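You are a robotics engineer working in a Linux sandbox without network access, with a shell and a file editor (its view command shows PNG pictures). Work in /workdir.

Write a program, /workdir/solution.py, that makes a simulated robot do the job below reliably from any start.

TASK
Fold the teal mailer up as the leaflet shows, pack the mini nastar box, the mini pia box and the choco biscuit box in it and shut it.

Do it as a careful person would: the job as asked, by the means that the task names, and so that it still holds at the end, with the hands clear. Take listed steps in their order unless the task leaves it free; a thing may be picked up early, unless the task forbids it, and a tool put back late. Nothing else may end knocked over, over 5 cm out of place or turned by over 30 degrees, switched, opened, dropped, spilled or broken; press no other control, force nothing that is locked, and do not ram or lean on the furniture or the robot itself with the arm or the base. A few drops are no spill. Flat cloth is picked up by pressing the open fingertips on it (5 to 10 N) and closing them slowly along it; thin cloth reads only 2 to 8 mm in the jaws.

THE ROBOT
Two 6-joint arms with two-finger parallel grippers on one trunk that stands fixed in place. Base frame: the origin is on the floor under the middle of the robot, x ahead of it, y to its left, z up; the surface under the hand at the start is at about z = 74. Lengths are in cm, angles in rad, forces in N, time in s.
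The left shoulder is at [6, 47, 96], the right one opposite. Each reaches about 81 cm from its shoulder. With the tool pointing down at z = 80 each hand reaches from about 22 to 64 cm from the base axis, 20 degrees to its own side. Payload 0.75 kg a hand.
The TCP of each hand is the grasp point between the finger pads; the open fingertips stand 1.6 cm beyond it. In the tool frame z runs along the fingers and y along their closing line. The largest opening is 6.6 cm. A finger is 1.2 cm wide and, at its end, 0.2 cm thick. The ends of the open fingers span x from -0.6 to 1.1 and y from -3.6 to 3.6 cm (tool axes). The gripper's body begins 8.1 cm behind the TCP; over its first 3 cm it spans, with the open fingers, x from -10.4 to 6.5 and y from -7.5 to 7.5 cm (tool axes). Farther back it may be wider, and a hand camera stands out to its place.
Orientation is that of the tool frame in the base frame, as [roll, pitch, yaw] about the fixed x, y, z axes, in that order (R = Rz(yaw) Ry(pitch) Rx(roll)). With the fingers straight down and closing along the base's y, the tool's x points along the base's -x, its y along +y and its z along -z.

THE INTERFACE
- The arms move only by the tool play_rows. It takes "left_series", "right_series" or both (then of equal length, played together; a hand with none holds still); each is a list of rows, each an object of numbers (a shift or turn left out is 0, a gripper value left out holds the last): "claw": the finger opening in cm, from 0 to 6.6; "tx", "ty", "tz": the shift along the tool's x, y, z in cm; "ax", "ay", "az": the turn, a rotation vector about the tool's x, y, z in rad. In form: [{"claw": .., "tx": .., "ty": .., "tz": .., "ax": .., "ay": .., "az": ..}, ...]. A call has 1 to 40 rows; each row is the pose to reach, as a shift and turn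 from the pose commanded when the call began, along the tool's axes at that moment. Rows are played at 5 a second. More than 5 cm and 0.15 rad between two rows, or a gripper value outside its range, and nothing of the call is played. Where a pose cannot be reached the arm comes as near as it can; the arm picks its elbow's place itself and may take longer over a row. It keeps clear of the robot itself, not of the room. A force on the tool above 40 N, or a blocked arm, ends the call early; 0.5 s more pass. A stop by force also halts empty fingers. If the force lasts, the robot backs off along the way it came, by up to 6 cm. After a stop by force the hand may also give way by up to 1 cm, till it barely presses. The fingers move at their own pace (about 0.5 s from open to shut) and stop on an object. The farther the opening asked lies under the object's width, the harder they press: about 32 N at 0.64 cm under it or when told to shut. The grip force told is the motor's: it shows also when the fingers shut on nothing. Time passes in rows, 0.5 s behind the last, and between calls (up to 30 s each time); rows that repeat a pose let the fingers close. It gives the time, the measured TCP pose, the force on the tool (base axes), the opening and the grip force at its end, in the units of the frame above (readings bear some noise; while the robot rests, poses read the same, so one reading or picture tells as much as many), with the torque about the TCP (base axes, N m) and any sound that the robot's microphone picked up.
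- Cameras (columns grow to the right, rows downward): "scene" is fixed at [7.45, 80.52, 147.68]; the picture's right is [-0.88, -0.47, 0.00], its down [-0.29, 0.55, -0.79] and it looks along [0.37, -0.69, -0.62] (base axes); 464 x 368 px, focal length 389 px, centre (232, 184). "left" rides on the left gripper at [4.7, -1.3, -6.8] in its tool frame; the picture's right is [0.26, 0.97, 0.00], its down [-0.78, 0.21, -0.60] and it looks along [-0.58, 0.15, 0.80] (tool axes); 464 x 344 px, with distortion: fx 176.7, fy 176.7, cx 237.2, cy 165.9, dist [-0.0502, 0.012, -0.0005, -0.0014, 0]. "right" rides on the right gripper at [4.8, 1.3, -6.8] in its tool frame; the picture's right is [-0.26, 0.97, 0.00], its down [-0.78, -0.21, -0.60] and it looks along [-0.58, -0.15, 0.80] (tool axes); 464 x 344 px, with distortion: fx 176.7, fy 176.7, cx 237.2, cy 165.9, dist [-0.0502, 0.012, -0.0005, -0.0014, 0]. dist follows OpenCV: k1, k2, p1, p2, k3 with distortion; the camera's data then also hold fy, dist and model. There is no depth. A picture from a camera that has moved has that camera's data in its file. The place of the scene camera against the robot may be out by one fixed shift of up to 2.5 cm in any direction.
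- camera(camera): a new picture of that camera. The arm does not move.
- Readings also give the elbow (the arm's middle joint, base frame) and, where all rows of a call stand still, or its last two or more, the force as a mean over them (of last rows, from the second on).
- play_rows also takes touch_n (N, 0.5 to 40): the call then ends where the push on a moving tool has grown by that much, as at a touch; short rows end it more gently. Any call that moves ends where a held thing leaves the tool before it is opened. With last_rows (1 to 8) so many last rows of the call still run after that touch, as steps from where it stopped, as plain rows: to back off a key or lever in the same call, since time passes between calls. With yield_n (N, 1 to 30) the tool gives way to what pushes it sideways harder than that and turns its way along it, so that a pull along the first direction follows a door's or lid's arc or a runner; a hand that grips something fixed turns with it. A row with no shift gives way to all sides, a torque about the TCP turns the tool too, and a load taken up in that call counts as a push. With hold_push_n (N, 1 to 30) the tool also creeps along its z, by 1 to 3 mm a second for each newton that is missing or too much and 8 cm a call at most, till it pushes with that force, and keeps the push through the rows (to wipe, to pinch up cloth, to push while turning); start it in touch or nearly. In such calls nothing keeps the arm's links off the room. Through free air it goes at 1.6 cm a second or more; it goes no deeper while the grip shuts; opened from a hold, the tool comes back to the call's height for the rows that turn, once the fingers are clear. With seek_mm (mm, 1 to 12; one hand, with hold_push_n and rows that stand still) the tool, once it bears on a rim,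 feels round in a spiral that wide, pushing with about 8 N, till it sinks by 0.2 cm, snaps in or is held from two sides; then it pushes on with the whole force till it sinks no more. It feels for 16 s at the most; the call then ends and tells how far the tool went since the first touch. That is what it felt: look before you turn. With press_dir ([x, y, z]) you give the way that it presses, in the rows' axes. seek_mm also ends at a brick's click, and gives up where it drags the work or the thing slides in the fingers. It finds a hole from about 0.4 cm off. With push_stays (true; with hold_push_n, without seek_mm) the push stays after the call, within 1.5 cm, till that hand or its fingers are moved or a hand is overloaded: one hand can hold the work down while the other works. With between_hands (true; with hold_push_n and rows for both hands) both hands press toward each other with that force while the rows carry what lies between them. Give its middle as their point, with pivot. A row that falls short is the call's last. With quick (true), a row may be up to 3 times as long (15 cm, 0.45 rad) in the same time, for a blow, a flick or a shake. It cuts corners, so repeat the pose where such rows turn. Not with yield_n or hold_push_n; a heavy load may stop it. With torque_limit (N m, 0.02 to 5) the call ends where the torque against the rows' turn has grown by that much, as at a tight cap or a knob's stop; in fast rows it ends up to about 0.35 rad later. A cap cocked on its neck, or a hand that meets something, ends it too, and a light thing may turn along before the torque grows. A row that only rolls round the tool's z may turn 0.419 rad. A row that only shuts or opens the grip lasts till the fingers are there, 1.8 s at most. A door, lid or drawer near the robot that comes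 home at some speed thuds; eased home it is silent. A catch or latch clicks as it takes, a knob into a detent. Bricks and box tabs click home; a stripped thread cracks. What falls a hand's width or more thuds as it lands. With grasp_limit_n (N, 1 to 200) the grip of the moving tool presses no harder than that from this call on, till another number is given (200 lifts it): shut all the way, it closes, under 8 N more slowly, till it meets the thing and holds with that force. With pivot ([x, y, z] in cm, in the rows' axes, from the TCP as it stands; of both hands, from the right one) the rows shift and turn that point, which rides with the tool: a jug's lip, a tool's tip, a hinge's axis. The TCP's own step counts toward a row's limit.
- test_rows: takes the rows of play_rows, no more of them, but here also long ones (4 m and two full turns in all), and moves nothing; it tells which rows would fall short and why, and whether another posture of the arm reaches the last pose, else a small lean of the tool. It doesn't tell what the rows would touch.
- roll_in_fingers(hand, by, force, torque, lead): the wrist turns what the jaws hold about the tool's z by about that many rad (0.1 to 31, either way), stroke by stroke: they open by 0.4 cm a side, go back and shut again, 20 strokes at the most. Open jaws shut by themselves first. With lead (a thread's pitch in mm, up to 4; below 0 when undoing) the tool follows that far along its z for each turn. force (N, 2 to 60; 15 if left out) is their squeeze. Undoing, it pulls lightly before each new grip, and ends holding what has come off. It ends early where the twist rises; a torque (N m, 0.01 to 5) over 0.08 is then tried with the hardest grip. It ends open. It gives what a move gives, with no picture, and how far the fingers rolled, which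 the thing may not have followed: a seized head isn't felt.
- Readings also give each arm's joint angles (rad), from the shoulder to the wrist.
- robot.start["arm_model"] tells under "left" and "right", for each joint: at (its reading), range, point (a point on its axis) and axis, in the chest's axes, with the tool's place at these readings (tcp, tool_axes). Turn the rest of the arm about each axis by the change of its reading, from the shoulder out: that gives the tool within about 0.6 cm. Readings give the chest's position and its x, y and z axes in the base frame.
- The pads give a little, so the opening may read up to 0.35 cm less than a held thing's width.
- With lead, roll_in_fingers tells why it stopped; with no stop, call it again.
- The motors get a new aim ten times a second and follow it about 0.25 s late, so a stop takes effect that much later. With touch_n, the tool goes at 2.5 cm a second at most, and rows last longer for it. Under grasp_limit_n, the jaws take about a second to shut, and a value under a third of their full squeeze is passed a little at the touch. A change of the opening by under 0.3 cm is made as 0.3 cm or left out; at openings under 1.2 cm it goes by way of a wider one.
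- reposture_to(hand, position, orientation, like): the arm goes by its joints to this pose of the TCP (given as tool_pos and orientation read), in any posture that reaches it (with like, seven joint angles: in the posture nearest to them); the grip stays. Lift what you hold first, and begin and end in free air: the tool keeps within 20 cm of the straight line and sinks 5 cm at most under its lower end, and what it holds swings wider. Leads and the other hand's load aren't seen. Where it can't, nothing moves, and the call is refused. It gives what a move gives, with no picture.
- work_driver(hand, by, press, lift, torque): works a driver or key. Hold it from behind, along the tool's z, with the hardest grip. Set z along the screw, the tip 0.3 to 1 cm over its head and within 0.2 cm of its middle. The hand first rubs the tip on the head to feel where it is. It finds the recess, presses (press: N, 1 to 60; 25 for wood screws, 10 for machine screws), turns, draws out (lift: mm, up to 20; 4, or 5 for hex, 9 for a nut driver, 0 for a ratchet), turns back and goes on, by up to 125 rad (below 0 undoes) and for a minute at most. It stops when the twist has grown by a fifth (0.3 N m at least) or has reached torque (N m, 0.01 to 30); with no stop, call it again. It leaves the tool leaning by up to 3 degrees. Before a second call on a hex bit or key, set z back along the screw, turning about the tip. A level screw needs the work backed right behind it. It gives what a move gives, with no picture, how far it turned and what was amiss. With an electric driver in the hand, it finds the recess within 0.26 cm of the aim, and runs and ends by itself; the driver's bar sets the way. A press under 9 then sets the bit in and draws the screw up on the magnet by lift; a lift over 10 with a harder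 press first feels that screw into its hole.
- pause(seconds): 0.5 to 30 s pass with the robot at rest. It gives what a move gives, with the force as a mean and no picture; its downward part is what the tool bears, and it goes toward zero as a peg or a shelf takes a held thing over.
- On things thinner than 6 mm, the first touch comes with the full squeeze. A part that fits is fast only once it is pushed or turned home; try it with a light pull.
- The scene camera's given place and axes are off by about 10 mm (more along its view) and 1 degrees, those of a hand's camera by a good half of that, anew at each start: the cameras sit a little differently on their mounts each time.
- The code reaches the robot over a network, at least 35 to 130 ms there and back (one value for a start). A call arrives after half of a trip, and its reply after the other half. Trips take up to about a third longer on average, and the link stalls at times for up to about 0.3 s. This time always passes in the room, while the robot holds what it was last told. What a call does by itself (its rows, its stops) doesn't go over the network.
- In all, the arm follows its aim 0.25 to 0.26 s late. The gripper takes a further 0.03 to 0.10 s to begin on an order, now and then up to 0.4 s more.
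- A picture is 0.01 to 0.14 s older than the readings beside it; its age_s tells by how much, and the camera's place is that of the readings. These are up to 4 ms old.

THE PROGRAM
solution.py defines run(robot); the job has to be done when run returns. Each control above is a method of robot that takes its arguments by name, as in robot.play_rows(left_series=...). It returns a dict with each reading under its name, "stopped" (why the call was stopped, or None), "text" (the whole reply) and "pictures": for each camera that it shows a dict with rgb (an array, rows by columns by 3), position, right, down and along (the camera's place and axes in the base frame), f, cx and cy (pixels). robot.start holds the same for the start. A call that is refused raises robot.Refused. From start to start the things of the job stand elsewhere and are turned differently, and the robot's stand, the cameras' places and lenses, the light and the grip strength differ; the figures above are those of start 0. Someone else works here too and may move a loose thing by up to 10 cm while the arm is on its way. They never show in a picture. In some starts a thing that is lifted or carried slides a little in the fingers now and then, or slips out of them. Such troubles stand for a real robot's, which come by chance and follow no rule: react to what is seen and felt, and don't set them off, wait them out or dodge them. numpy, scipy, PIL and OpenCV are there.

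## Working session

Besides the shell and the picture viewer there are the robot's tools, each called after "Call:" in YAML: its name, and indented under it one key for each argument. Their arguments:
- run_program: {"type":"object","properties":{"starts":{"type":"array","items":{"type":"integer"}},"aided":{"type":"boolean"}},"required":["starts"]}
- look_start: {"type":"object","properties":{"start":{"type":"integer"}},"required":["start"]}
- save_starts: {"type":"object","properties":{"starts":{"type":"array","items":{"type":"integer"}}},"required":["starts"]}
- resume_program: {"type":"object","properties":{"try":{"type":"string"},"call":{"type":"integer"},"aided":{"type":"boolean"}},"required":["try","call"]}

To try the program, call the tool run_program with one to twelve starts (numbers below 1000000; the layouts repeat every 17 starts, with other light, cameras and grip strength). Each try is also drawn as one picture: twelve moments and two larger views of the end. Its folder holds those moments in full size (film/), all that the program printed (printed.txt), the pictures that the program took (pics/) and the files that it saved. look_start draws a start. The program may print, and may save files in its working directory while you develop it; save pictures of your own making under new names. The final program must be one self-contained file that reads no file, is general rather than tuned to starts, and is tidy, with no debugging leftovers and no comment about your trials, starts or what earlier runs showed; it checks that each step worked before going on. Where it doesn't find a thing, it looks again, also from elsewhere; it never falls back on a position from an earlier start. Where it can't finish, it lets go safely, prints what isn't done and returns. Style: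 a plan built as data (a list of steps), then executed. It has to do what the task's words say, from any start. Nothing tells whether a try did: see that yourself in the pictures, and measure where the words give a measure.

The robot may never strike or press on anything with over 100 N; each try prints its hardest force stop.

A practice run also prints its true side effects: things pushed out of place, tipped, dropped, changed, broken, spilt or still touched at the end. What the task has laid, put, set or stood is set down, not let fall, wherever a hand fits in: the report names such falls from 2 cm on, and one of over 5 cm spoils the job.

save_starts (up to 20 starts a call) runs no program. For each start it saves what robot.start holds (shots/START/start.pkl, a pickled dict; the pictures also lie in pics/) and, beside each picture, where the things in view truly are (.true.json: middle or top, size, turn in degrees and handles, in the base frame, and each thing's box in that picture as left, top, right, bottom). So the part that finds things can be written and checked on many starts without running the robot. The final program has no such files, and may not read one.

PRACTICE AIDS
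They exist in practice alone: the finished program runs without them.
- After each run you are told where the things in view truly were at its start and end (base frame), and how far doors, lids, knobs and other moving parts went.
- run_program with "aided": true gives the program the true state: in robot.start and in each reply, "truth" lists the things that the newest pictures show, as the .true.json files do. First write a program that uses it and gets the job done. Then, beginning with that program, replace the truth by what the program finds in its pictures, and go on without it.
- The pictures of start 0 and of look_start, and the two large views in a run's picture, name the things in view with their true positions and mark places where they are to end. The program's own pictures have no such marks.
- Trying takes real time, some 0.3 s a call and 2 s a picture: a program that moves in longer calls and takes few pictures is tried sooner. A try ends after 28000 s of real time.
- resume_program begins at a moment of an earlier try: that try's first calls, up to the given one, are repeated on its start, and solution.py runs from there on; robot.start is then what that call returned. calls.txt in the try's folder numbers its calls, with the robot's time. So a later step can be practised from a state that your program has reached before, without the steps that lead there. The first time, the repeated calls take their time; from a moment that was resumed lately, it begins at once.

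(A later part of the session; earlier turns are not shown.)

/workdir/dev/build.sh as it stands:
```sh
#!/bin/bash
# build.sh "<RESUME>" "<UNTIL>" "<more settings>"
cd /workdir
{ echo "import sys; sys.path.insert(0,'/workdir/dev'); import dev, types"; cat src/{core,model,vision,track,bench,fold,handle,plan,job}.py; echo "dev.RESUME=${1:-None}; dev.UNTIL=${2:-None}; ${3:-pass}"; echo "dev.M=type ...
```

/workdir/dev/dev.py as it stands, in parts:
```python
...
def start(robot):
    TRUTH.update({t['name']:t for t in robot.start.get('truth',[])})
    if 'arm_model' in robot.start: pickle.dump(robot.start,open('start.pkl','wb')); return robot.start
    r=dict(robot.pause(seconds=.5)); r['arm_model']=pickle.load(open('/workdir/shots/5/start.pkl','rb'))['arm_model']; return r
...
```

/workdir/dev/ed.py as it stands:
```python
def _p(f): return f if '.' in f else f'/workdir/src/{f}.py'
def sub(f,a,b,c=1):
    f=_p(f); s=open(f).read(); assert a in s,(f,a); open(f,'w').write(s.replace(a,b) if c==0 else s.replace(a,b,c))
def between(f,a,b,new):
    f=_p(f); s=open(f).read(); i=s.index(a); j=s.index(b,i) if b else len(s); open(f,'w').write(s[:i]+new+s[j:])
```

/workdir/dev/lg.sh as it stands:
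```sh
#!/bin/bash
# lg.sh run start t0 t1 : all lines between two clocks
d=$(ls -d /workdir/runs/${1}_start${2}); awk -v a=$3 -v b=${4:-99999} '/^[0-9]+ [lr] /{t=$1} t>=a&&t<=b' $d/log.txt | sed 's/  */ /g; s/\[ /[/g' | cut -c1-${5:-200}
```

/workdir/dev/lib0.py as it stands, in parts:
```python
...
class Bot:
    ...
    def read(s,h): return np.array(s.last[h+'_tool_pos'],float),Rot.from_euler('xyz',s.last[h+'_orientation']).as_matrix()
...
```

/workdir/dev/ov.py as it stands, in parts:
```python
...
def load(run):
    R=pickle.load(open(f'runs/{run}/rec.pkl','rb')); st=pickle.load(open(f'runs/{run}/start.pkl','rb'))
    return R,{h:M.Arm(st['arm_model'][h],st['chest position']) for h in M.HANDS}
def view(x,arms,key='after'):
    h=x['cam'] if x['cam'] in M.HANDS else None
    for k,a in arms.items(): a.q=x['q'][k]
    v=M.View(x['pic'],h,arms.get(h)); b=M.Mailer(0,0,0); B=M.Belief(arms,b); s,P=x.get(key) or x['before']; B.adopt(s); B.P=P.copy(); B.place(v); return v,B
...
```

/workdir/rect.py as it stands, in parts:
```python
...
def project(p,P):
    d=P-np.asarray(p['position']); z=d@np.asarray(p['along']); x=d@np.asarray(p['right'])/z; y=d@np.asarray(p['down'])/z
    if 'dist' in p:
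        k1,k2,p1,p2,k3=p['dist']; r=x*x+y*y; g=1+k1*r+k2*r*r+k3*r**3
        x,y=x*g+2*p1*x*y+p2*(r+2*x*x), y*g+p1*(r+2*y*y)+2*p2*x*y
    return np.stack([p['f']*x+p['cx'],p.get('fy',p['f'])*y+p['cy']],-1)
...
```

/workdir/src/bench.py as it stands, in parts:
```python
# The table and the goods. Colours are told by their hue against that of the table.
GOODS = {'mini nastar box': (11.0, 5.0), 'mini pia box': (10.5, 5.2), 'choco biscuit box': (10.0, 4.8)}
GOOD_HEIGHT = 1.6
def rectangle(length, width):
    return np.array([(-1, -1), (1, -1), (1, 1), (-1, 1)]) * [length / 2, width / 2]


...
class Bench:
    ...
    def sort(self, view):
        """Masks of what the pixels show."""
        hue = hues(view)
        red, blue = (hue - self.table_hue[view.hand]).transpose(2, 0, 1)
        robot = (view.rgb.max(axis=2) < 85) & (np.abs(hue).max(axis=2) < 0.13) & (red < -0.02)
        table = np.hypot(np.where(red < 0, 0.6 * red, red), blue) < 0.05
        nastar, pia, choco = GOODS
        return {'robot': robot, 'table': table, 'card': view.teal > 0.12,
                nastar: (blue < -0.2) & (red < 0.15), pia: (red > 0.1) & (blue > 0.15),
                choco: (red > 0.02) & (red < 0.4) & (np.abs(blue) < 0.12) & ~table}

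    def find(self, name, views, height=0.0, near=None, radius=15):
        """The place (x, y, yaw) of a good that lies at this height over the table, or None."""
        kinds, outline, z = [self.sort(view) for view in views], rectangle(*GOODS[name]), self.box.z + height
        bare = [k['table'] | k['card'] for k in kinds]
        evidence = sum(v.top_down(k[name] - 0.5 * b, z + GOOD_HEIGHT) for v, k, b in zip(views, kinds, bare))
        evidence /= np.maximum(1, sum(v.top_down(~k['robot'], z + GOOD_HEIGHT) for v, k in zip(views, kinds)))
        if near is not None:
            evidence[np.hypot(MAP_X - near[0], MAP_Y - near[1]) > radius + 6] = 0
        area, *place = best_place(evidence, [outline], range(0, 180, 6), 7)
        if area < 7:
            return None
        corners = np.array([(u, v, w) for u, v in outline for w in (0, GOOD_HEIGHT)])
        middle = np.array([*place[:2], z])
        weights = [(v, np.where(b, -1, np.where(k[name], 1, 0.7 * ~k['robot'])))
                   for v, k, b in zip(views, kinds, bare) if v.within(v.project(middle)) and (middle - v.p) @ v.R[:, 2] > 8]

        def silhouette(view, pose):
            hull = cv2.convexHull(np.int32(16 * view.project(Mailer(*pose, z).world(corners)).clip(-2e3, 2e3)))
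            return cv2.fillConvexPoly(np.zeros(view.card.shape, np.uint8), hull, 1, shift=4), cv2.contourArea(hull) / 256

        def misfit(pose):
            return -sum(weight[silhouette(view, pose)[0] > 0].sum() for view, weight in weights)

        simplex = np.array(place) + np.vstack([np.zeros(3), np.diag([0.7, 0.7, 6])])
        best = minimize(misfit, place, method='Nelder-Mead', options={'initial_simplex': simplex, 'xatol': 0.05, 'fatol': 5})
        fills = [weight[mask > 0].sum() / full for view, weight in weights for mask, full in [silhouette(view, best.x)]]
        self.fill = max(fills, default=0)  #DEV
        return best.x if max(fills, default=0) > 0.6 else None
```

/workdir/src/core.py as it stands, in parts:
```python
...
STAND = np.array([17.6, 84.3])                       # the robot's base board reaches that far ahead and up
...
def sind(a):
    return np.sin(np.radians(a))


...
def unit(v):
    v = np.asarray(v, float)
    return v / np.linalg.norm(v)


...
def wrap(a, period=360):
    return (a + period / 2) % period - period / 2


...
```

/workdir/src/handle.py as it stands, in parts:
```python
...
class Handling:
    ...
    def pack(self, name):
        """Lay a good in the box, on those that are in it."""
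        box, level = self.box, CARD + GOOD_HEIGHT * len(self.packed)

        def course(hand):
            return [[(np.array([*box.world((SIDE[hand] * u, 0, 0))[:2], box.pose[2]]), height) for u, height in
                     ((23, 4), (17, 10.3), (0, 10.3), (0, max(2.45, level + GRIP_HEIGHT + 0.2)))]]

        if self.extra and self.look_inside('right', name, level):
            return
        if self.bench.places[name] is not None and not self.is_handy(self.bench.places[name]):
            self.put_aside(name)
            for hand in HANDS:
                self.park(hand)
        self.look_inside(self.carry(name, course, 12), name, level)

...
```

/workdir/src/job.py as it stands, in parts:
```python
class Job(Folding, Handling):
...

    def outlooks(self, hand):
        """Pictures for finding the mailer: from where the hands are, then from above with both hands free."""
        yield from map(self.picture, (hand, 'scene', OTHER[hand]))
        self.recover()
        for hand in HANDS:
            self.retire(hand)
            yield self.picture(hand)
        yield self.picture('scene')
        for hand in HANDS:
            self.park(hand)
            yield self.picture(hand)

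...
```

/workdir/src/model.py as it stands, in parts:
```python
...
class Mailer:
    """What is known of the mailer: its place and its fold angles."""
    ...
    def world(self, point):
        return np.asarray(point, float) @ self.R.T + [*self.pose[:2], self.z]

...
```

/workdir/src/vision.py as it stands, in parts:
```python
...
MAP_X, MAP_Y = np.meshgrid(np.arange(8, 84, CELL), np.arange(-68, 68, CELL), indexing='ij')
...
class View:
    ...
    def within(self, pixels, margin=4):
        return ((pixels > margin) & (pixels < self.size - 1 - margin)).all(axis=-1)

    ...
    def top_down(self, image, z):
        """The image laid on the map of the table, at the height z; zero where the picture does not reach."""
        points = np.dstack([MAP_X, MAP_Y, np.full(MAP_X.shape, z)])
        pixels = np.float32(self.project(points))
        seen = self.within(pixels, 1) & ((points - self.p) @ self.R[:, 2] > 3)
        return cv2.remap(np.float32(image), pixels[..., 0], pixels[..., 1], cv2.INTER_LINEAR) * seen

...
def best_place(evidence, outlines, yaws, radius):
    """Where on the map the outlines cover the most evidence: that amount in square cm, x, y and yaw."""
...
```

```bash
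cd /workdir; dev/lg.sh 061 75 161 420 170 | grep -v '^[0-9]* l ' | head -90
```

```text
168 r [32.1 8.6 5.8] e 0.01 -0.01 -0.02 F -2 -1 3 w 4.01 
169 r [32.1 8.6 12.8] e 0.49 -0.07 -0.26 F -0 -1 -4 w 4.01 
170 r [32.1 8.6 14.2] e 0.47 -0.06 -0.32 F 1 1 -4 w 4.01 
178 r [11.8 6.5 15.2] e 0.49 -0.25 -0.76 F 5 -4 1 w 6.6 
 see 0.94 307 [34.6 -7.8 -125.5] [-0.2 -0.1 -0.1]
- None clear_away 1
188 r [32.1 8.8 9.6] e 0.08 0.07 0.14 F -4 4 -1 w 6.6 
 good choco bis [12.66 -39.77 86.96] fill 0.75 [30.5, -43.7, 74.8] -87.0 0
 places [36.31 34.01 0.57] [22.95 -38.71 87.32] [12.66 -39.77 86.96]
189 r [38.8 0.7 9.6] e -4.68 4.50 0.62 F -5 3 -1 w 6.6 
 ["right hand out of reach, approached as far as the arm can: row 2 (row 2: the arm would meet the robot's body; short by 1.5 cm and 0.0 rad)"]
 RECOVER a hand came too near the robot
197 r [34.1 5.2 10.2] e -0.01 -0.03 0.00 F -4 3 -0 w 6.6 
198 r [34.1 5.2 17.2] e 0.30 -0.30 -0.32 F 1 -0 -4 w 6.6 
199 r [34.1 5.2 17.2] e 0.31 -0.31 -0.29 F 0 -0 -4 w 6.6 
206 r [11.7 6.4 15.2] e 0.48 -0.21 -0.45 F 6 -4 1 w 6.6 
 see 0.95 306 [34.6 -7.8 -125.6] [-0.2 -0.1 -0.2]
- None clear_away 2
216 r [32.0 8.5 9.6] e -0.16 0.05 0.17 F -4 3 -1 w 6.6 
 good mini pia [22.96 -38.75 87.7 ] fill 0.92 [23.2, -38.7, 74.8] 88.0 0
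 places [36.31 34.01 0.57] [22.96 -38.75 87.7 ] [10.34 -42.25 9.61]
218 r [32.0 8.5 8.2] e 0.01 -0.25 -0.17 F 4 -3 0 w 2.99 
220 r [32.0 8.5 2.2] e -0.16 -0.20 -0.16 F -2 -0 4 w 2.99 
221 r [32.0 8.5 2.0] e 0.07 -0.06 -0.10 F 0 0 2 w 2.99 
222 r [32.0 8.5 1.7] e 0.07 -0.08 -0.04 F -0 1 6 w 2.99 
223 r [32.0 8.5 1.5] e 0.08 -0.07 0.12 F 0 -1 14 w 2.99 
226 r [27.3 15.0 1.5] e 0.15 -0.10 -0.02 F 7 -9 14 w 2.99 
228 r [27.3 15.0 7.5] e 0.20 0.18 0.03 F 1 -1 -5 w 2.99 
236 r [27.3 15.0 11.8] e 0.17 0.12 0.09 F -4 4 -1 w 6.6 
237 r [27.3 15.0 11.8] e 0.25 0.11 0.13 F -5 5 -0 w 6.6 
 good mini pia [31.1 -38.69 88.42] fill 0.92 [31.2, -38.7, 74.8] 88.0 0
 places [36.31 34.01 0.57] [31.1 -38.69 88.42] [10.34 -42.25 9.61]
 carry right [31.1 -38.69 88.42] 0 (array([32., -46., 90.]), 0.95) 0
238 r [27.2 15.1 8.3] e 0.02 0.05 -0.09 F -1 1 3 w 6.6 
240 r [27.2 15.1 3.3] e -0.07 0.03 -0.13 F -1 2 3 w 6.6 
 good mini pia [31.11 -38.66 88.51] fill 0.88 [31.2, -38.7, 74.8] 88.0 0
 places [36.31 34.01 0.57] [31.11 -38.66 88.51] [10.34 -42.25 9.61]
241 r [27.2 15.1 2.8] e 0.01 0.00 0.05 F -1 1 2 w 6.6 
242 r [27.2 15.1 2.6] e 0.04 -0.02 0.01 F -1 2 3 w 6.6 
243 r [27.2 15.1 2.4] e -0.01 -0.05 -0.01 F -0 1 3 w 6.6 
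244 r [27.2 15.1 2.1] e 0.12 -0.15 -0.11 F 1 1 3 w 6.6 
245 r [27.2 15.1 1.9] e 0.12 -0.22 -0.08 F -0 2 3 w 6.6 
246 r [27.2 15.1 1.6] e 0.13 -0.18 -0.10 F -2 1 3 w 6.6 
247 r [27.2 15.1 1.4] e 0.06 -0.20 0.04 F 4 -1 14 w 6.56 
 RECOVER a finger met something beside the mini pia box
254 r [27.2 15.1 1.4] e 0.02 -0.14 0.04 F 2 -1 12 w 6.56 
256 r [27.2 15.1 8.4] e 0.05 -0.11 0.08 F 1 0 -5 w 6.6 
257 r [27.2 15.1 14.2] e 0.21 -0.12 0.09 F -0 1 -4 w 6.6 
262 r [11.7 6.4 15.2] e 0.19 -0.18 -0.05 F 2 0 4 w 6.6 
 see 0.94 306 [34.6 -7.8 -125.4] [-0.3 -0.1 -0. ]
- None clear_away 3
270 r [27.2 15.1 11.8] e -0.06 0.12 0.21 F -6 4 -1 w 6.6 
 good mini pia [31.12 -38.64 88.31] fill 0.91 [31.1, -38.7, 74.8] 88.0 0
 places [36.31 34.01 0.57] [31.12 -38.64 88.31] [10.34 -42.25 9.61]
 carry right [31.12 -38.64 88.31] 0 (array([32., -46., 90.]), 0.95) 0
272 r [27.2 15.1 8.3] e 0.14 0.08 -0.04 F -1 1 3 w 6.6 
273 r [27.2 15.1 3.3] e 0.11 -0.04 -0.23 F 0 2 4 w 6.6 
274 r [27.1 15.1 3.5] e 0.12 -0.22 -0.13 F 2 -0 -6 w 6.6 
275 r [27.1 15.2 3.5] e -0.06 -0.09 -0.01 F 5 -3 2 w 6.6 
276 r [27.2 15.2 3.4] e -0.16 -0.17 -0.06 F -2 1 3 w 6.6 
 good mini pia [31. -38.64 87.81] fill 0.88 [31.1, -38.7, 74.8] 88.0 0
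 places [36.31 34.01 0.57] [31. -38.64 87.81] [10.34 -42.25 9.61]
277 r [27.3 15.1 2.9] e -0.20 -0.10 -0.03 F -0 1 3 w 6.6 
278 r [27.3 15.1 2.6] e -0.14 -0.14 -0.08 F -1 2 3 w 6.6 
279 r [27.3 15.1 2.4] e -0.17 -0.12 -0.10 F -1 2 4 w 6.6 
280 r [27.3 15.1 2.2] e -0.17 -0.11 -0.04 F -1 2 4 w 6.6 
281 r [27.3 15.1 1.9] e -0.18 -0.10 -0.04 F -1 1 3 w 6.6 
282 r [27.3 15.1 1.7] e -0.20 -0.09 -0.00 F -1 2 3 w 6.6 
283 r [27.3 15.1 1.4] e -0.25 -0.07 0.11 F -0 -0 10 w 6.56 
284 r [27.3 15.1 1.2] e -0.19 -0.05 0.27 F 3 -2 18 w 6.53 
 RECOVER a finger met something beside the mini pia box
291 r [27.3 15.1 1.2] e -0.31 -0.02 0.27 F 2 -2 18 w 6.53 
293 r [27.3 15.1 8.2] e -0.09 0.04 0.07 F 2 -1 -3 w 6.6 
295 r [27.3 15.1 14.2] e 0.12 -0.03 0.13 F -1 0 -4 w 6.6 
300 r [11.7 6.4 15.2] e 0.00 -0.42 0.08 F 2 -1 3 w 6.6 
 see 0.94 306 [34.5 -7.8 -125.4] [-0.3 -0.1 -0. ]
- None clear_away 3
307 r [27.2 15.0 11.8] e -0.20 -0.10 0.20 F -5 3 -2 w 6.6 
 good mini pia [31.01 -38.65 87.94] fill 0.92 [31.1, -38.7, 74.8] 88.0 0
 places [36.31 34.01 0.57] [31.01 -38.65 87.94] [10.34 -42.25 9.61]
 carry right [31.01 -38.65 87.94] 0 (array([32., -46., 90.]), 0.95) 0
309 r [27.2 15.0 8.3] e -0.06 -0.06 -0.02 F -2 -2 2 w 6.6 
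310 r [27.2 15.0 3.3] e -0.03 -0.01 -0.21 F -1 -1 3 w 6.6 
311 r [27.2 15.0 3.5] e 0.16 -0.14 -0.01 F -2 1 -4 w 6.6 
312 r [27.1 15.1 3.4] e -0.05 0.01 -0.01 F 4 -5 2 w 6.6 
313 r [27.2 15.0 3.4] e -0.08 0.13 -0.06 F -4 2 -1 w 6.6 
 good mini pia [30.97 -38.66 87.56] fill 0.88 [31.1, -38.7, 74.8] 88.0 0
 places [36.31 34.01 0.57] [30.97 -38.66 87.56] [10.34 -42.25 9.61]
314 r [27.3 15.0 2.9] e 0.09 -0.00 -0.06 F 0 -0 3 w 6.6 
315 r [27.3 15.0 2.6] e 0.04 0.04 -0.02 F -0 0 3 w 6.6 
```

```bash
cd /workdir; cat dev/ov.py; ls -la runs/*/rec.pkl | awk '{print $5,$9}' | tail -40; ls shots | tr '\n' ' '; cat dev/env.py
```

```text
"""ov.py RUN clock [cam] : picture after that clock with believed (red) and true (yellow) outlines"""
import sys,pickle,runpy,numpy as np,cv2,os
os.chdir('/workdir'); sys.path[:0]=['/workdir','/workdir/dev']; import dev
g=runpy.run_path('/workdir/solution.py'); M=dev.M
M.Arm.calibrate=lambda s,o:0
def load(run):
    R=pickle.load(open(f'runs/{run}/rec.pkl','rb')); st=pickle.load(open(f'runs/{run}/start.pkl','rb'))
    return R,{h:M.Arm(st['arm_model'][h],st['chest position']) for h in M.HANDS}
def view(x,arms,key='after'):
    h=x['cam'] if x['cam'] in M.HANDS else None
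    for k,a in arms.items(): a.q=x['q'][k]
    v=M.View(x['pic'],h,arms.get(h)); b=M.Mailer(0,0,0); B=M.Belief(arms,b); s,P=x.get(key) or x['before']; B.adopt(s); B.P=P.copy(); B.place(v); return v,B
def draw(v,box,col,im,k):
    sh=M.Shape(box)
    for R,t,o in zip(sh.R,sh.t,M.BLANK): cv2.polylines(im,[np.int32(16*k*(v.project(np.array(o)@R[:,:2].T+t)+.5-.5/k).clip(-2e3,2e3))],True,col,1,cv2.LINE_AA,4)
if __name__=='__main__':
    ims=[]
    for a in sys.argv[1:]:
        run,t,*cam=a.split(':'); R,arms=load(run); x=[x for x in R if x['clock']>=float(t) and (not cam or x['cam'][0]==cam[0])][0]; v,B=view(x,arms); k=2
        im=cv2.resize(x['pic']['rgb'][...,::-1].copy(),None,fx=k,fy=k,interpolation=cv2.INTER_CUBIC); c=np.int32(k*v.project(B.box.world([0,5,6]))).clip(190,[im.shape[1]-190,im.shape[0]-190]); raw=im.copy(); draw(v,B.box,(0,0,255),im,k)
        ims+=[i[c[1]-190:c[1]+190,c[0]-190:c[0]+190] for i in ((raw,im) if len(sys.argv)<3 else (im,))]; print(x['clock'],x['cam'],x['tag'])
    cv2.imwrite('m.png',np.hstack(ims))
4863318 runs/040_start5/rec.pkl
12590542 runs/041_start5/rec.pkl
3414163 runs/043_start5/rec.pkl
17965466 runs/044_start5/rec.pkl
4895881 runs/045_start5/rec.pkl
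12625414 runs/046_start0/rec.pkl
12624946 runs/046_start1/rec.pkl
12624403 runs/046_start11/rec.pkl
12624802 runs/046_start4/rec.pkl
12625267 runs/046_start7/rec.pkl
12624978 runs/046_start8/rec.pkl
24687942 runs/047_start0/rec.pkl
24729004 runs/047_start11/rec.pkl
12763094 runs/047_start5/rec.pkl
14327921 runs/047_start8/rec.pkl
33413425 runs/048_start0/rec.pkl
34524358 runs/048_start11/rec.pkl
16453562 runs/048_start8/rec.pkl
12209080 runs/051_start29/rec.pkl
11875294 runs/052_start29/rec.pkl
19484278 runs/053_start17/rec.pkl
19800935 runs/054_start17/rec.pkl
9741931 runs/055_start10/rec.pkl
9741779 runs/055_start13/rec.pkl
9742446 runs/055_start14/rec.pkl
9742470 runs/055_start15/rec.pkl
9742131 runs/055_start16/rec.pkl
9742015 runs/055_start3/rec.pkl
9741754 runs/055_start6/rec.pkl
9742297 runs/055_start9/rec.pkl
38295963 runs/058_start44/rec.pkl
13936313 runs/058_start50/rec.pkl
9691937 runs/060_start58/rec.pkl
53225975 runs/061_start55/rec.pkl
47369499 runs/061_start56/rec.pkl
51727100 runs/061_start57/rec.pkl
50646108 runs/061_start59/rec.pkl
40328601 runs/061_start62/rec.pkl
22996851 runs/061_start75/rec.pkl
5641675 runs/062_start62/rec.pkl
0 1 10 11 12 13 14 15 16 2 3 4 5 6 7 8 9 import pickle,numpy as np,collections
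C=pickle.load(open('/tmp/dry/cloud.pkl','rb')); G=collections.OrderedDict()
for st,h,f,P in C:
    if h=='left': G.setdefault(st,[]).append(P)
B=[0,8,14,20,26,32,38,44,60]
print('%-34s'%'u from',*['%5d'%b for b in B[:-1]])
for st,Ps in G.items():
    P=np.vstack(Ps); P=P[P[:,2]<28]; w=P[:,1]-.5*P[:,2]
    print('%-34s'%st[:34],*['%5.0f'%(w[m].max()) if m.any() else '    .' for a,b in zip(B,B[1:]) for m in [(-P[:,0]>=a)&(-P[:,0]<b)]])
```

```bash
cd /workdir; dev/build.sh None None pass; cat > dev/g1.py <<'E'
import sys; sys.path.insert(0,'/workdir/dev')
from ov import *
R,arms=load('061_start75')
ims=[]
for t in (157,187,236):
    x=[x for x in R if x['clock']>=t and x['tag']=='sight'][0]; ims.append(x['pic']['rgb'][...,::-1]); print(x['clock'])
cv2.imwrite('m.png',np.hstack(ims))
E
python3 dev/g1.py
```

```text
157.5
188.0
236.8
```

View /workdir/m.png

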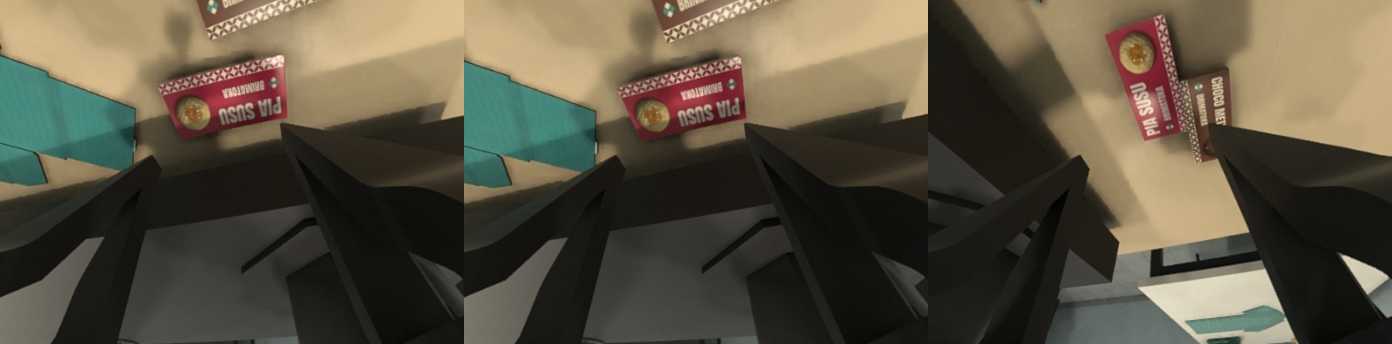

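```bash
cd /workdir; cat > dev/g2.py <<'E'
import sys,glob; sys.path.insert(0,'/workdir/dev')
from ov import *
def bench_of(run):
    for f in sorted(glob.glob(f'runs/{run}/cp_*.pkl')):
        try:
            st=pickle.load(open(f,'rb'))[0]
            if st.get('bench') is not None and hasattr(st['bench'],'table_hue'): return st['bench']
        except Exception as e: pass
def runs():
    for p in sorted(glob.glob('runs/0[4-9]*/rec.pkl')):
        run=p.split('/')[1]
        if not os.path.exists(f'runs/{run}/start.pkl'): continue
        b=bench_of(run)
        if b is None: continue
        R,arms=load(run); yield run,b,R,arms
if __name__=='__main__':
  rows={n:[] for n in M.GOODS}
  for run,b,R,arms in runs():
    last=[x for x in R if x.get('before') is not None]
    if not last: continue
    n0=0
    for x in R:
        if x.get('before') is None: x['before']=last[0]['before']
        try: v,B=view(x,arms)
        except Exception as e: print(run,e); break
        k=b.sort(v)
        for n in M.GOODS:
            t=x['truth'].get(n)
            if not t or t['centre'][2]>74.95: continue
            c=np.array([(u,w,h) for u,w in M.rectangle(*M.GOODS[n]) for h in (0,1.6)]); P=M.Mailer(*t['centre'][:2],t['yaw'],74).world(c)
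            if ((P-v.p)@v.R[:,2]<6).any() or not v.within(v.project(P)).all(): continue
            m=cv2.fillConvexPoly(np.zeros(v.card.shape,np.uint8),cv2.convexHull(np.int32(v.project(P))),1)>0
            if k['robot'][m].mean()>.15: continue
            L=v.rgb[...,1][m]
            rows[n].append([k[g][m].mean() for g in M.GOODS]+[k['table'][m].mean(),np.percentile(L,90),np.percentile(L,90)/np.percentile(L,20),np.median(v.rgb[...,0][m]),m.sum(),v.hand is None]); n0+=1
    print(run,n0,end=' | ')
  for n,r in rows.items():
    r=np.array(r); print('\n',n,len(r)); print(np.percentile(r,[0,2,10,50,90,98,100],axis=0).round(2))
E
python3 dev/g2.py
```

```text
047_start0 46 | 047_start11 41 | 047_start5 25 | 047_start8 27 | 048_start0 65 | 048_start11 49 | 048_start8 31 | 051_start29 0 | 052_start29 0 | 053_start17 40 | 054_start17 20 | 058_start44 60 | 058_start50 39 | 060_start58 13 | 061_start55 62 | 061_start56 92 | 061_start57 52 | 061_start59 83 | 061_start62 51 | 061_start75 54 | 062_start62 2 | 
 mini nastar box 226
[[    0.       0.       0.       0.      34.65     1.09     3.82   206.       0.  ]
 [    0.1      0.       0.       0.     127.61     1.39    45.41   331.5      0.  ]
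 [    0.43     0.       0.       0.     153.83     1.52   108.17   404.5      0.  ]
 [    0.74     0.       0.02     0.03   188.92     1.74   154.54   749.5      0.  ]
 [    0.88     0.       0.06     0.12   224.63     2.78   193.08  5973.5      1.  ]
 [    0.91     0.       0.09     0.25   248.36     4.45   218.   10699.5      1.  ]
 [    0.93     0.       0.11     0.29   253.62     4.63   231.41 15313.       1.  ]]

 mini pia box 248
[[    0.       0.       0.       0.      38.62     1.1     25.08   263.       0.  ]
 [    0.       0.       0.       0.      66.69     1.48    34.6    283.       0.  ]
 [    0.       0.35     0.07     0.     129.15     2.11   112.77   354.       0.  ]
 [    0.01     0.57     0.17     0.03   176.03     2.8    169.51  1263.       0.  ]
 [    0.02     0.67     0.34     0.18   202.4      3.5    203.7   6161.2      1.  ]
 [    0.02     0.7      0.44     0.27   225.8      4.19   220.43 14285.22     1.  ]
 [    0.03     0.73     0.49     0.87   246.19     7.23   226.55 17076.       1.  ]]

 choco biscuit box 378
[[    0.       0.       0.       0.      27.35     1.06     3.41   188.       0.  ]
 [    0.       0.       0.       0.      76.92     1.17    31.28   240.56     0.  ]
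 [    0.       0.       0.28     0.07   113.54     2.14    59.35   321.       0.  ]
 [    0.       0.       0.63     0.16   157.04     2.69   111.19   872.       0.  ]
 [    0.       0.       0.77     0.31   185.38     3.62   141.11  4703.1      0.  ]
 [    0.       0.       0.83     0.36   207.78     4.12   166.57  9417.46     1.  ]
 [    0.       0.       0.86     0.84   254.09     8.44   201.21 14648.       1.  ]]
```

```bash
cd /workdir; cat > dev/g3.py <<'E'
import sys; sys.path.insert(0,'/workdir/dev')
from g2 import *
res=[]
for run,b,R,arms in runs():
    if run[:3] not in sys.argv[1].split(): continue
    last=[x for x in R if x.get('before') is not None]
    if not last: continue
    T={}
    for x in R:
        T.update(x['truth'])
        if x.get('before') is None: x['before']=last[0]['before']
        if x['cam']=='scene' or x['tag'] in ('outlooks',) and np.random.RandomState(int(x['clock'])).rand()<.7: continue
        v,B=view(x,arms); b.box=B.box
        for n in M.GOODS:
            t=T.get(n)
            if not t: continue
            p=b.find(n,[v],max(0,t['centre'][2]-74.8),near=np.array(t['centre']))
            if p is None:
                res.append((run,x['clock'],x['tag'],n,None,n in x['truth'])); continue
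            e=np.hypot(*(p[:2]-t['centre'][:2])),abs(M.wrap(p[2]-t['yaw'],180)); res.append((run,x['clock'],x['tag'],n,e,1))
            if e[0]>1.3 or e[1]>9: print(run,x['clock'],x['cam'],x['tag'],n[:9],np.round(e,1),round(b.fill,2),t['centre'])
print(len(res),sum(r[4] is not None for r in res),'sight',sum(r[2] in('sight','look_inside') and r[4] is not None for r in res), np.percentile([r[4] for r in res if r[4] is not None],[50,90,98],axis=0).round(2).T)
E
time python3 dev/g3.py "058 061" 
```

```text
058_start44 40.7 left tour mini pia  [ 0.6 12.2] 0.85 [31.8, -48.4, 74.8]
058_start44 40.7 left tour choco bis [ 1.8 18.4] 0.79 [44.0, -36.9, 74.8]
058_start44 43.5 left tour choco bis [ 1.3 14.9] 0.63 [44.0, -36.9, 74.8]
058_start44 88.0 right tour mini nast [ 0.6 11.5] 0.65 [29.1, 17.3, 74.8]
058_start44 635.1 left outlooks choco bis [1.4 5. ] 0.63 [43.6, -40.6, 74.8]
058_start44 645.5 left outlooks choco bis [1.6 3.4] 0.65 [43.6, -40.6, 74.8]
058_start44 671.7 left outlooks choco bis [1.4 5.8] 0.62 [43.6, -40.6, 74.8]
058_start50 91.3 right tour mini nast [ 1.6 15.6] 0.68 [38.8, 32.4, 74.8]
061_start55 86.2 right tour mini nast [12.3 10.9] 0.77 [36.5, 30.0, 74.8]
061_start55 160.3 left sight mini pia  [1.4 9.7] 0.74 [31.4, -29.4, 74.8]
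061_start55 332.2 left tour mini pia  [ 0.6 42.2] 0.88 [30.1, -45.9, 74.8]
061_start55 332.2 left tour choco bis [0.5 9.5] 0.72 [58.5, -36.1, 74.8]
061_start55 364.2 right tour mini nast [ 9.4 22.3] 0.62 [36.4, 34.2, 74.8]
061_start56 0.0 right survey choco bis [1.4 1.6] 0.94 [61.8, -10.9, 74.8]
061_start56 40.5 left tour choco bis [ 1.1 12.6] 0.7 [61.8, -10.9, 74.8]
061_start56 43.2 left tour mini pia  [1.4 6.1] 0.86 [34.4, -26.7, 74.8]
061_start56 43.2 left tour choco bis [ 1.2 12.2] 0.68 [61.8, -10.9, 74.8]
061_start56 87.1 right tour choco bis [1.5 0.7] 0.85 [61.8, -10.9, 74.8]
061_start56 93.9 right tour choco bis [1.5 0.2] 0.96 [61.8, -10.9, 74.8]
061_start56 230.9 left sight mini pia  [1.5 0.8] 0.95 [34.8, -40.3, 74.8]
061_start56 230.9 left sight choco bis [2.1 2. ] 0.7 [57.0, -27.9, 74.8]
061_start56 235.0 left sight mini pia  [2.1 0.8] 0.89 [34.8, -40.3, 74.8]
061_start56 235.0 left sight choco bis [2.1 2.7] 0.83 [57.0, -27.9, 74.8]
061_start56 284.9 right outlooks choco bis [1.3 1.7] 0.86 [57.0, -27.9, 74.8]
061_start56 330.7 left tour mini pia  [2.  0.8] 0.92 [34.8, -40.3, 74.8]
061_start56 330.7 left tour choco bis [1.6 4.4] 0.74 [57.0, -27.9, 74.8]
061_start56 360.1 left tour mini pia  [1.3 0. ] 0.91 [34.8, -40.3, 74.8]
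061_start56 428.6 right outlooks choco bis [1.3 1.2] 0.87 [57.0, -27.9, 74.8]
061_start56 504.4 right outlooks choco bis [1.3 1.2] 0.88 [57.0, -27.9, 74.8]
061_start56 525.6 right outlooks choco bis [1.3 0.4] 0.88 [57.0, -27.9, 74.8]
061_start56 650.8 left outlooks mini pia  [1.4 0.2] 0.93 [34.8, -40.3, 74.8]
061_start56 650.8 left outlooks choco bis [24.3 33.3] 0.91 [57.0, -27.9, 74.8]
061_start56 1021.4 left outlooks choco bis [24.6 38.1] 0.89 [57.0, -27.9, 74.8]
061_start56 1088.9 left look_inside mini nast [1.5 1.5] 0.75 [35.9, 1.9, 84.6]
061_start57 86.5 right tour mini nast [16.2 16.8] 0.69 [35.3, 44.5, 74.8]
061_start57 204.8 right outlooks mini nast [0.7 9.4] 0.72 [35.3, 44.5, 74.8]
061_start57 315.4 left tour choco bis [ 0.2 12.5] 0.71 [44.3, -36.0, 74.8]
061_start57 317.7 right tour mini nast [10.1 22.6] 0.71 [35.3, 44.5, 74.8]
061_start57 467.5 left outlooks choco bis [ 0.6 10.3] 0.77 [44.3, -36.0, 74.8]
061_start57 960.4 left outlooks choco bis [ 0.6 26.6] 0.65 [44.3, -36.0, 74.8]
061_start59 41.5 left tour choco bis [2.7 8.6] 0.68 [65.7, -31.0, 74.8]
061_start59 451.9 right tour mini nast [0.4 9.2] 0.86 [46.5, 33.6, 74.8]
061_start59 808.2 right outlooks mini nast [0.5 9.7] 0.79 [46.5, 33.6, 74.8]
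061_start59 1072.5 right outlooks mini nast [ 1.8 55.7] 0.62 [46.5, 33.6, 74.8]
061_start59 1420.2 left outlooks choco bis [2.3 2.5] 0.63 [36.8, -1.4, 78.3]
061_start59 1432.7 left outlooks choco bis [2.3 3.3] 0.6 [36.9, -1.5, 78.3]
061_start59 1459.1 left outlooks choco bis [2.3 2.3] 0.61 [36.7, -1.4, 78.3]
061_start59 1472.5 right outlooks choco bis [2.5 1. ] 0.63 [36.8, -1.4, 78.3]
061_start59 1481.0 right outlooks choco bis [2.6 0.1] 0.61 [36.8, -1.4, 78.3]
061_start62 40.1 left tour mini pia  [ 1.9 22.5] 0.72 [38.1, -44.8, 74.8]
061_start62 92.7 right tour choco bis [15.4 68.3] 0.79 [47.6, -32.3, 74.8]
061_start62 143.8 right sight mini nast [1.8 1.4] 0.79 [23.0, 33.0, 74.8]
061_start62 695.4 left outlooks choco bis [25.2  7.4] 0.91 [60.0, -36.5, 74.8]
061_start75 39.9 left tour mini pia  [1.8 4.1] 0.77 [23.2, -38.7, 74.8]
061_start75 39.9 left tour choco bis [2.3 3.2] 0.69 [30.5, -43.7, 74.8]
061_start75 42.5 left tour choco bis [ 2.9 23.5] 0.84 [30.5, -43.7, 74.8]
061_start75 88.5 right tour mini nast [ 3.5 78.1] 0.79 [36.2, 24.7, 74.8]
061_start75 157.5 right sight choco bis [8.8 5.4] 0.75 [30.5, -43.7, 74.8]
061_start75 443.7 right outlooks mini nast [ 0.5 10.1] 0.86 [36.4, 33.9, 74.8]
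1155 361 sight 131 [[ 0.47  1.42  9.3 ]
 [ 0.8   6.11 23.31]]
real	1m42.707s
user	1m42.547s
sys	0m0.181s
```

```bash
cd /workdir; cp -r src bak/src_061; cat > /tmp/e.py <<'E'
exec(open('/workdir/dev/ed.py').read())
between('bench','    def find(self',None,'''    def find(self, name, views, height=0.0, near=None, radius=15):
        """The place (x, y, yaw) of a good that lies at this height over the table, or None."""
        kinds, outline, z = [self.sort(view) for view in views], rectangle(*GOODS[name]), self.box.z + height
        foreign = [np.any([k[other] for other in ('table', 'card', NASTAR, PIA) if other != name], axis=0) for k in kinds]
        evidence = sum(v.top_down(k[name] - 0.5 * f, z + GOOD_HEIGHT) for v, k, f in zip(views, kinds, foreign))
        evidence /= np.maximum(1, sum(v.top_down(~k['robot'], z + GOOD_HEIGHT) for v, k in zip(views, kinds)))
        evidence[MAP_X < STAND[0]] = 0
        if near is not None:
            evidence[np.hypot(MAP_X - near[0], MAP_Y - near[1]) > radius + 6] = 0
        area, *place = best_place(evidence, [outline], range(0, 180, 6), 7)
        corners = np.array([(u, v, w) for u, v in outline for w in (0, GOOD_HEIGHT)])
        middle = np.array([*place[:2], z])
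        sights = [(v, np.where(f, -1, np.where(k[name], 1, 0.7 * ~k['robot'])), k[name]) for v, k, f in zip(views, kinds, foreign)
                  if v.within(v.project(middle)) and (middle - v.p) @ v.R[:, 2] > 8 and unit(v.p - middle)[2] > sind(24)]
        if area < 7 or not sights:
            return None

        def silhouette(view, pose):
            hull = cv2.convexHull(np.int32(16 * view.project(Mailer(*pose, z).world(corners)).clip(-2e3, 2e3)))
            return cv2.fillConvexPoly(np.zeros(view.card.shape, np.uint8), hull, 1, shift=4) > 0, cv2.contourArea(hull) / 256

        def misfit(pose):
            return -sum(weight[silhouette(view, pose)[0]].sum() for view, weight, _ in sights)

        simplex = np.array(place) + np.vstack([np.zeros(3), np.diag([0.7, 0.7, 6])])
        place = minimize(misfit, place, method='Nelder-Mead', options={'initial_simplex': simplex, 'xatol': 0.05, 'fatol': 5}).x
        for view, weight, own in sights:
            mask, full = silhouette(view, place)
            self.fill = weight[mask].sum() / full  #DEV
            if weight[mask].sum() > 0.6 * full and own[mask].sum() > 0.22 * full:
                return place
        return None
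''')
sub('bench','''GOODS = {'mini nastar box': (11.0, 5.0), 'mini pia box': (10.5, 5.2), 'choco biscuit box': (10.0, 4.8)}''','''NASTAR, PIA, CHOCO = 'mini nastar box', 'mini pia box', 'choco biscuit box'
GOODS = {NASTAR: (11.0, 5.0), PIA: (10.5, 5.2), CHOCO: (10.0, 4.8)}''')
sub('bench','''        nastar, pia, choco = GOODS
''','')
sub('bench','nastar: (blue','NASTAR: (blue'); sub('bench','pia: (red','PIA: (red'); sub('bench','choco: (red','CHOCO: (red')
E
python3 /tmp/e.py; dev/build.sh None None pass; time python3 dev/g3.py "058 061" | awk '{print}' | cut -c1-110
```

```text
061_start56 0.0 right survey choco bis [1.4 1.6] 0.94 [61.8, -10.9, 74.8]
061_start56 93.9 right tour choco bis [1.5 0.2] 0.96 [61.8, -10.9, 74.8]
061_start56 284.9 right outlooks choco bis [1.3 1.7] 0.86 [57.0, -27.9, 74.8]
061_start56 428.6 right outlooks choco bis [1.3 1.2] 0.87 [57.0, -27.9, 74.8]
061_start56 504.4 right outlooks choco bis [1.3 1.2] 0.88 [57.0, -27.9, 74.8]
061_start56 525.6 right outlooks choco bis [1.3 0.4] 0.88 [57.0, -27.9, 74.8]
061_start56 1088.9 left look_inside mini nast [1.5 1.5] 0.75 [35.9, 1.9, 84.6]
061_start59 1420.2 left outlooks choco bis [2.2 0.7] 0.61 [36.8, -1.4, 78.3]
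1155 247 sight 123 [[0.42 1.09 1.33]
 [0.52 1.54 2.43]]
real	1m42.287s
user	1m42.131s
sys	0m0.170s
```

```bash
cd /workdir; dev/lg.sh 061 56 1048 1100 150 | head -50; for s in 55 57 59; do echo; awk '/== pack the mini nastar/{f=1} /== pack the mini pia/{f=0} f' runs/061_start$s/log.txt | grep -E '^[0-9]+ [lr] \[-?[01]\.' | tail -7 | cut -c1-80; done
```

```text
1050 l [0.0 -0.0 10.3] e -0.39 0.03 -0.24 F -14 -8 -1 w 4.79 
1051 l [0.3 -0.0 10.5] e -0.39 0.13 -0.21 F -14 -8 -1 w 4.79 
1052 l [0.3 -0.0 10.2] e -0.38 0.16 -0.37 F -2 -1 1 w 4.79 
1053 l [0.3 -0.0 10.0] e -0.54 0.11 -0.57 F -7 -4 0 w 4.79 
1054 l [0.3 -0.0 9.8] e -0.56 0.09 -0.44 F -7 -3 2 w 4.79 
1055 l [0.3 -0.0 9.5] e -0.51 -0.01 -0.48 F -7 -4 1 w 4.79 
1056 l [0.3 -0.0 9.3] e -0.44 0.03 -0.52 F -7 -4 0 w 4.79 
1057 l [0.3 -0.0 9.0] e -0.28 0.14 -0.28 F -1 -1 2 w 4.79 
1058 l [0.3 -0.0 8.8] e -0.24 0.17 -0.27 F -0 0 2 w 4.79 
1059 l [0.3 -0.0 8.5] e -0.22 0.18 -0.31 F 2 2 1 w 4.79 
1060 l [0.3 -0.0 8.3] e -0.20 0.19 -0.24 F -2 -1 1 w 4.79 
1061 l [0.3 -0.0 8.1] e -0.18 0.20 -0.23 F 2 1 3 w 4.79 
1062 l [0.3 -0.0 7.8] e -0.16 0.21 -0.13 F 2 1 1 w 4.79 
1063 l [0.3 -0.0 7.6] e -0.23 0.17 -0.15 F 2 2 2 w 4.79 
1064 l [0.3 -0.0 7.3] e -0.22 0.18 -0.19 F -1 -0 1 w 4.79 
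1065 l [0.3 -0.0 7.1] e -0.18 0.20 -0.18 F 1 1 3 w 4.79 
1066 l [0.3 -0.0 6.8] e -0.27 0.14 -0.37 F -3 -1 2 w 4.79 
1067 l [0.3 -0.0 6.6] e -0.19 0.20 -0.24 F 1 1 2 w 4.79 
1068 l [0.3 -0.0 6.4] e -0.22 0.22 -0.29 F -2 -1 2 w 4.79 
1069 l [0.3 -0.0 6.1] e -0.27 0.19 -0.37 F 2 3 2 w 4.79 
1070 l [0.3 -0.0 5.9] e -0.29 0.17 -0.27 F -2 -0 2 w 4.79 
1071 l [0.3 -0.0 5.6] e -0.32 0.16 -0.28 F 2 2 2 w 4.79 
1072 l [0.3 -0.0 5.4] e -0.35 0.13 -0.33 F -3 -1 2 w 4.79 
1073 l [0.3 -0.0 5.1] e -0.27 0.18 -0.14 F 2 1 2 w 4.79 
1074 l [0.3 -0.0 4.9] e -0.28 0.18 -0.22 F 3 1 1 w 4.79 
1075 l [0.3 -0.0 4.7] e -0.32 0.16 -0.26 F -2 -1 1 w 4.79 
1076 l [0.3 -0.0 4.4] e -0.29 0.17 -0.42 F 0 -0 2 w 4.79 
1077 l [0.3 -0.0 4.2] e -0.30 0.16 -0.35 F -4 -2 2 w 4.79 
1078 l [0.3 -0.0 3.9] e -0.29 0.17 -0.28 F -1 0 2 w 4.79 
1079 l [0.3 -0.0 3.7] e -0.24 0.21 -0.15 F 2 2 3 w 4.79 
1080 l [0.3 -0.0 3.4] e -0.31 0.16 -0.30 F -2 -2 1 w 4.79 
1082 l [0.3 -0.0 2.6] e -0.41 0.09 -0.54 F -8 -5 2 w 4.73 
1084 l [0.3 -0.0 2.6] e -0.39 0.06 -0.54 F -2 -2 -0 w 5.3 
1086 l [0.3 -0.0 10.3] e -0.38 0.13 -0.74 F -1 -0 -5 w 5.3 
1087 l [0.3 -0.0 10.3] e -0.40 0.06 -0.68 F -4 -2 -1 w 6.29 
1089 l [-2.5 -1.0 12.0] e -0.24 0.04 -0.49 F 10 7 -2 w 6.32 
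 good mini nast [36.95 -2.24 66.69] fill 0.89 [35.9, 1.9, 84.6] -89.0 13
1095 l [-21.0 -3.0 15.0] e 0.03 -0.21 0.13 F 2 7 -4 w 6.36 
 no fit left {'n': 317, 'clear': np.int64(212), 'found': np.int64(12), 'rms': np.float64(0.5112052797329352), 'wobble': array([0.01, -0.01, 0.02, -0. 
 no fit None {'n': 317, 'clear': np.int64(317), 'found': np.int64(0), 'rms': 9, 'wobble': array([0., 0., 0., 0., 0., 0.]), 'chi': np.float64(0.0), 'sh
 no fit right {'n': 318, 'clear': np.int64(259), 'found': np.int64(11), 'rms': np.float64(0.21465255418383675), 'wobble': array([-0.01, 0. , 0.01, 0. 
1097 l [-21.0 -3.0 15.0] e -0.03 -0.10 0.27 F 2 0 0 w 6.36 
1099 l [-25.7 -3.0 19.7] e 0.03 -0.19 -0.05 F -0 -2 -5 w 6.36 
1100 l [-25.7 -3.0 19.7] e 0.02 -0.24 -0.06 F 0 -1 -6 w 6.36 

1109 l [0.4 -0.2 3.9] e -0.25 0.18 0.03 F 2 2 3 w 4.76 
1110 l [0.4 -0.2 3.6] e -0.30 0.15 0.02 F 2 1 2 w 4.76 
1111 l [0.4 -0.2 3.4] e -0.28 0.16 0.03 F 1 0 2 w 4.76 
1113 l [0.4 -0.2 2.6] e -0.30 0.15 -0.04 F 1 1 2 w 4.76 
1114 l [0.4 -0.2 2.6] e -0.29 0.25 -0.13 F 6 4 4 w 5.28 
1116 l [0.4 -0.2 10.3] e -0.42 0.13 -0.43 F 1 0 -3 w 5.35 
1117 l [0.4 -0.2 10.3] e -0.45 0.11 -0.31 F -0 0 -4 w 6.58 

1019 l [0.0 -0.0 3.7] e -0.09 -0.04 0.02 F -5 -3 1 w 4.76 
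1020 l [0.0 -0.0 3.5] e -0.16 -0.09 -0.14 F -5 -3 2 w 4.76 
1021 l [0.0 -0.0 3.2] e -0.19 -0.10 -0.13 F -7 -4 1 w 4.76 
1023 l [0.0 -0.0 2.5] e -0.17 0.04 -0.14 F -6 -4 2 w 4.75 
1025 l [0.0 -0.0 2.5] e -0.16 -0.09 -0.14 F -4 -3 0 w 5.28 
1027 l [0.0 -0.0 10.3] e -0.14 -0.08 -0.36 F 2 1 -4 w 5.35 
1028 l [0.0 -0.0 10.3] e -0.09 -0.03 -0.00 F -2 -1 -4 w 6.55 

1178 l [0.2 -0.3 3.8] e -0.25 0.28 -0.08 F 1 1 2 w 4.77 
1179 l [0.2 -0.3 3.5] e -0.25 0.27 -0.13 F -1 -0 3 w 4.77 
1180 l [0.2 -0.3 3.3] e -0.22 0.29 -0.12 F -2 -1 2 w 4.77 
1182 l [0.2 -0.3 2.5] e -0.19 0.30 -0.01 F -2 -0 2 w 4.77 
1183 l [0.2 -0.3 2.5] e -0.20 0.35 -0.01 F 5 3 4 w 5.25 
1185 l [0.2 -0.3 10.3] e -0.29 0.31 -0.38 F 2 1 -4 w 5.37 
1186 l [0.2 -0.3 10.3] e -0.26 0.32 -0.27 F 2 1 -4 w 6.57 
```

```bash
cd /workdir; cat dev/shape.py | head -40
```

```text
"""dev only: gripper point cloud, clearance and drawing"""
import numpy as np, cv2
from scipy.spatial import cKDTree
def _box(x,y,z,st=.8):
    g=[np.linspace(a,b,max(2,int((b-a)/st)+1)) for a,b in (x,y,z)]
    P=np.stack(np.meshgrid(*g),-1).reshape(-1,3)
    k=sum((P[:,i]==g[i][0])|(P[:,i]==g[i][-1]) for i in range(3))>0
    return P[k]
# tip frame: origin between the fingertips
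BODY=np.vstack([_box((-2.1,1.7),(-7.6,7.6),(-11.7,-9.4)),_box((-4,1),(-2.6,2.6),(-16.3,-11.7)),_box((-10.9,-6.5),(-2.1,2.1),(-14.5,-10.8)),
  _box((-6.5,-4),(-1.5,1.5),(-15.3,-13)),_box((3.9,6.1),(-2.4,2.4),(-10.3,-8.2)),_box((-2.9,2.2),(-2.9,2.9),(-23,-16.3))])
_F=[]
for d in np.arange(0,9.2,.4):
    yi=np.interp(d,[0,5.4,9.2],[0,.65,.7]); yo=np.interp(d,[0,2,4,5.5,9.2],[.15,1.05,2,2.5,2.6]); x0=np.interp(d,[0,6.5,9.2],[-.5,-2.9,-2.2]); x1=np.interp(d,[0,6.5,9.2],[.5,2.4,1.8])
    for x in np.linspace(x0,x1,5): _F+=[(x,yi,-d),(x,yo,-d)]
FING=np.array(_F)
def cloud(p,R,w):
    f=FING+[0,w/2,0]; return np.vstack([f,f*[1,-1,1],BODY])@R.T+p
def armcloud(a,q,w):
    p,R,A,P=a.tip(q); C=cloud(p,R,w); wr=p-R[:,2]*21.7; el=P[2]
    d=(el-wr)/np.linalg.norm(el-wr); e1=np.cross(d,[0,0,1.]); e1/=np.linalg.norm(e1); e2=np.cross(d,e1)
    T=np.array([wr+d*t+3.2*(np.cos(k)*e1+np.sin(k)*e2) for t in np.arange(-2,28,2.) for k in np.arange(8)*np.pi/4])
    return np.vstack([C,T])
def gap(A,B): return cKDTree(A).query(B)[0].min()
def standgap(C): 
    d=np.c_[C[:,0]-17,C[:,2]-83.5]; return np.where((d>0).all(1),np.linalg.norm(d,axis=1),d.max(1)).min()
def _rot(ax,a): return cv2.Rodrigues(np.array(ax,float)*np.radians(a))[0]
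def panels(A):
    """A: dict of angles -> {name: polygon in mailer frame}"""
    out={}; I=(np.eye(3),np.zeros(3))
    def hinge(T,pt,ax,a):
        Q=_rot(ax,a); pt=np.array([*pt,.15]); return T[0]@Q,T[1]+T[0]@(pt-Q@pt)
    def put(n,T,poly): out[n]=np.c_[np.array(poly,float),np.full(len(poly),.15)]@T[0].T+T[1]
    g=lambda n:A.get(n,0)
    put('base',I,[(-8.83,-4.9),(8.83,-4.9),(8.83,4.9),(-8.83,4.9)])
    W={}
    for n,t in (('f',-1),('b',1)):
        W[n]=hinge(I,(0,4.9*t),(t,0,0),g(n+'w')); put(n+'w',W[n],[(-8.45,4.9*t),(8.45,4.9*t),(8.45,12.2*t),(-8.45,12.2*t)])
    L=hinge(W['b'],(0,12.19),(1,0,0),g('lid')); put('lid',L,[(-7.7,12.19),(7.7,12.19),(7.7,21.66),(-7.7,21.66)])
    put('tf',hinge(L,(0,21.66),(1,0,0),g('tf')),[(-7.2,21.66),(7.2,21.66),(7.2,26.3),(6.2,28.08),(5.2,28.35),(-5.2,28.35),(-6.2,28.08),(-7.2,26.3)])
```

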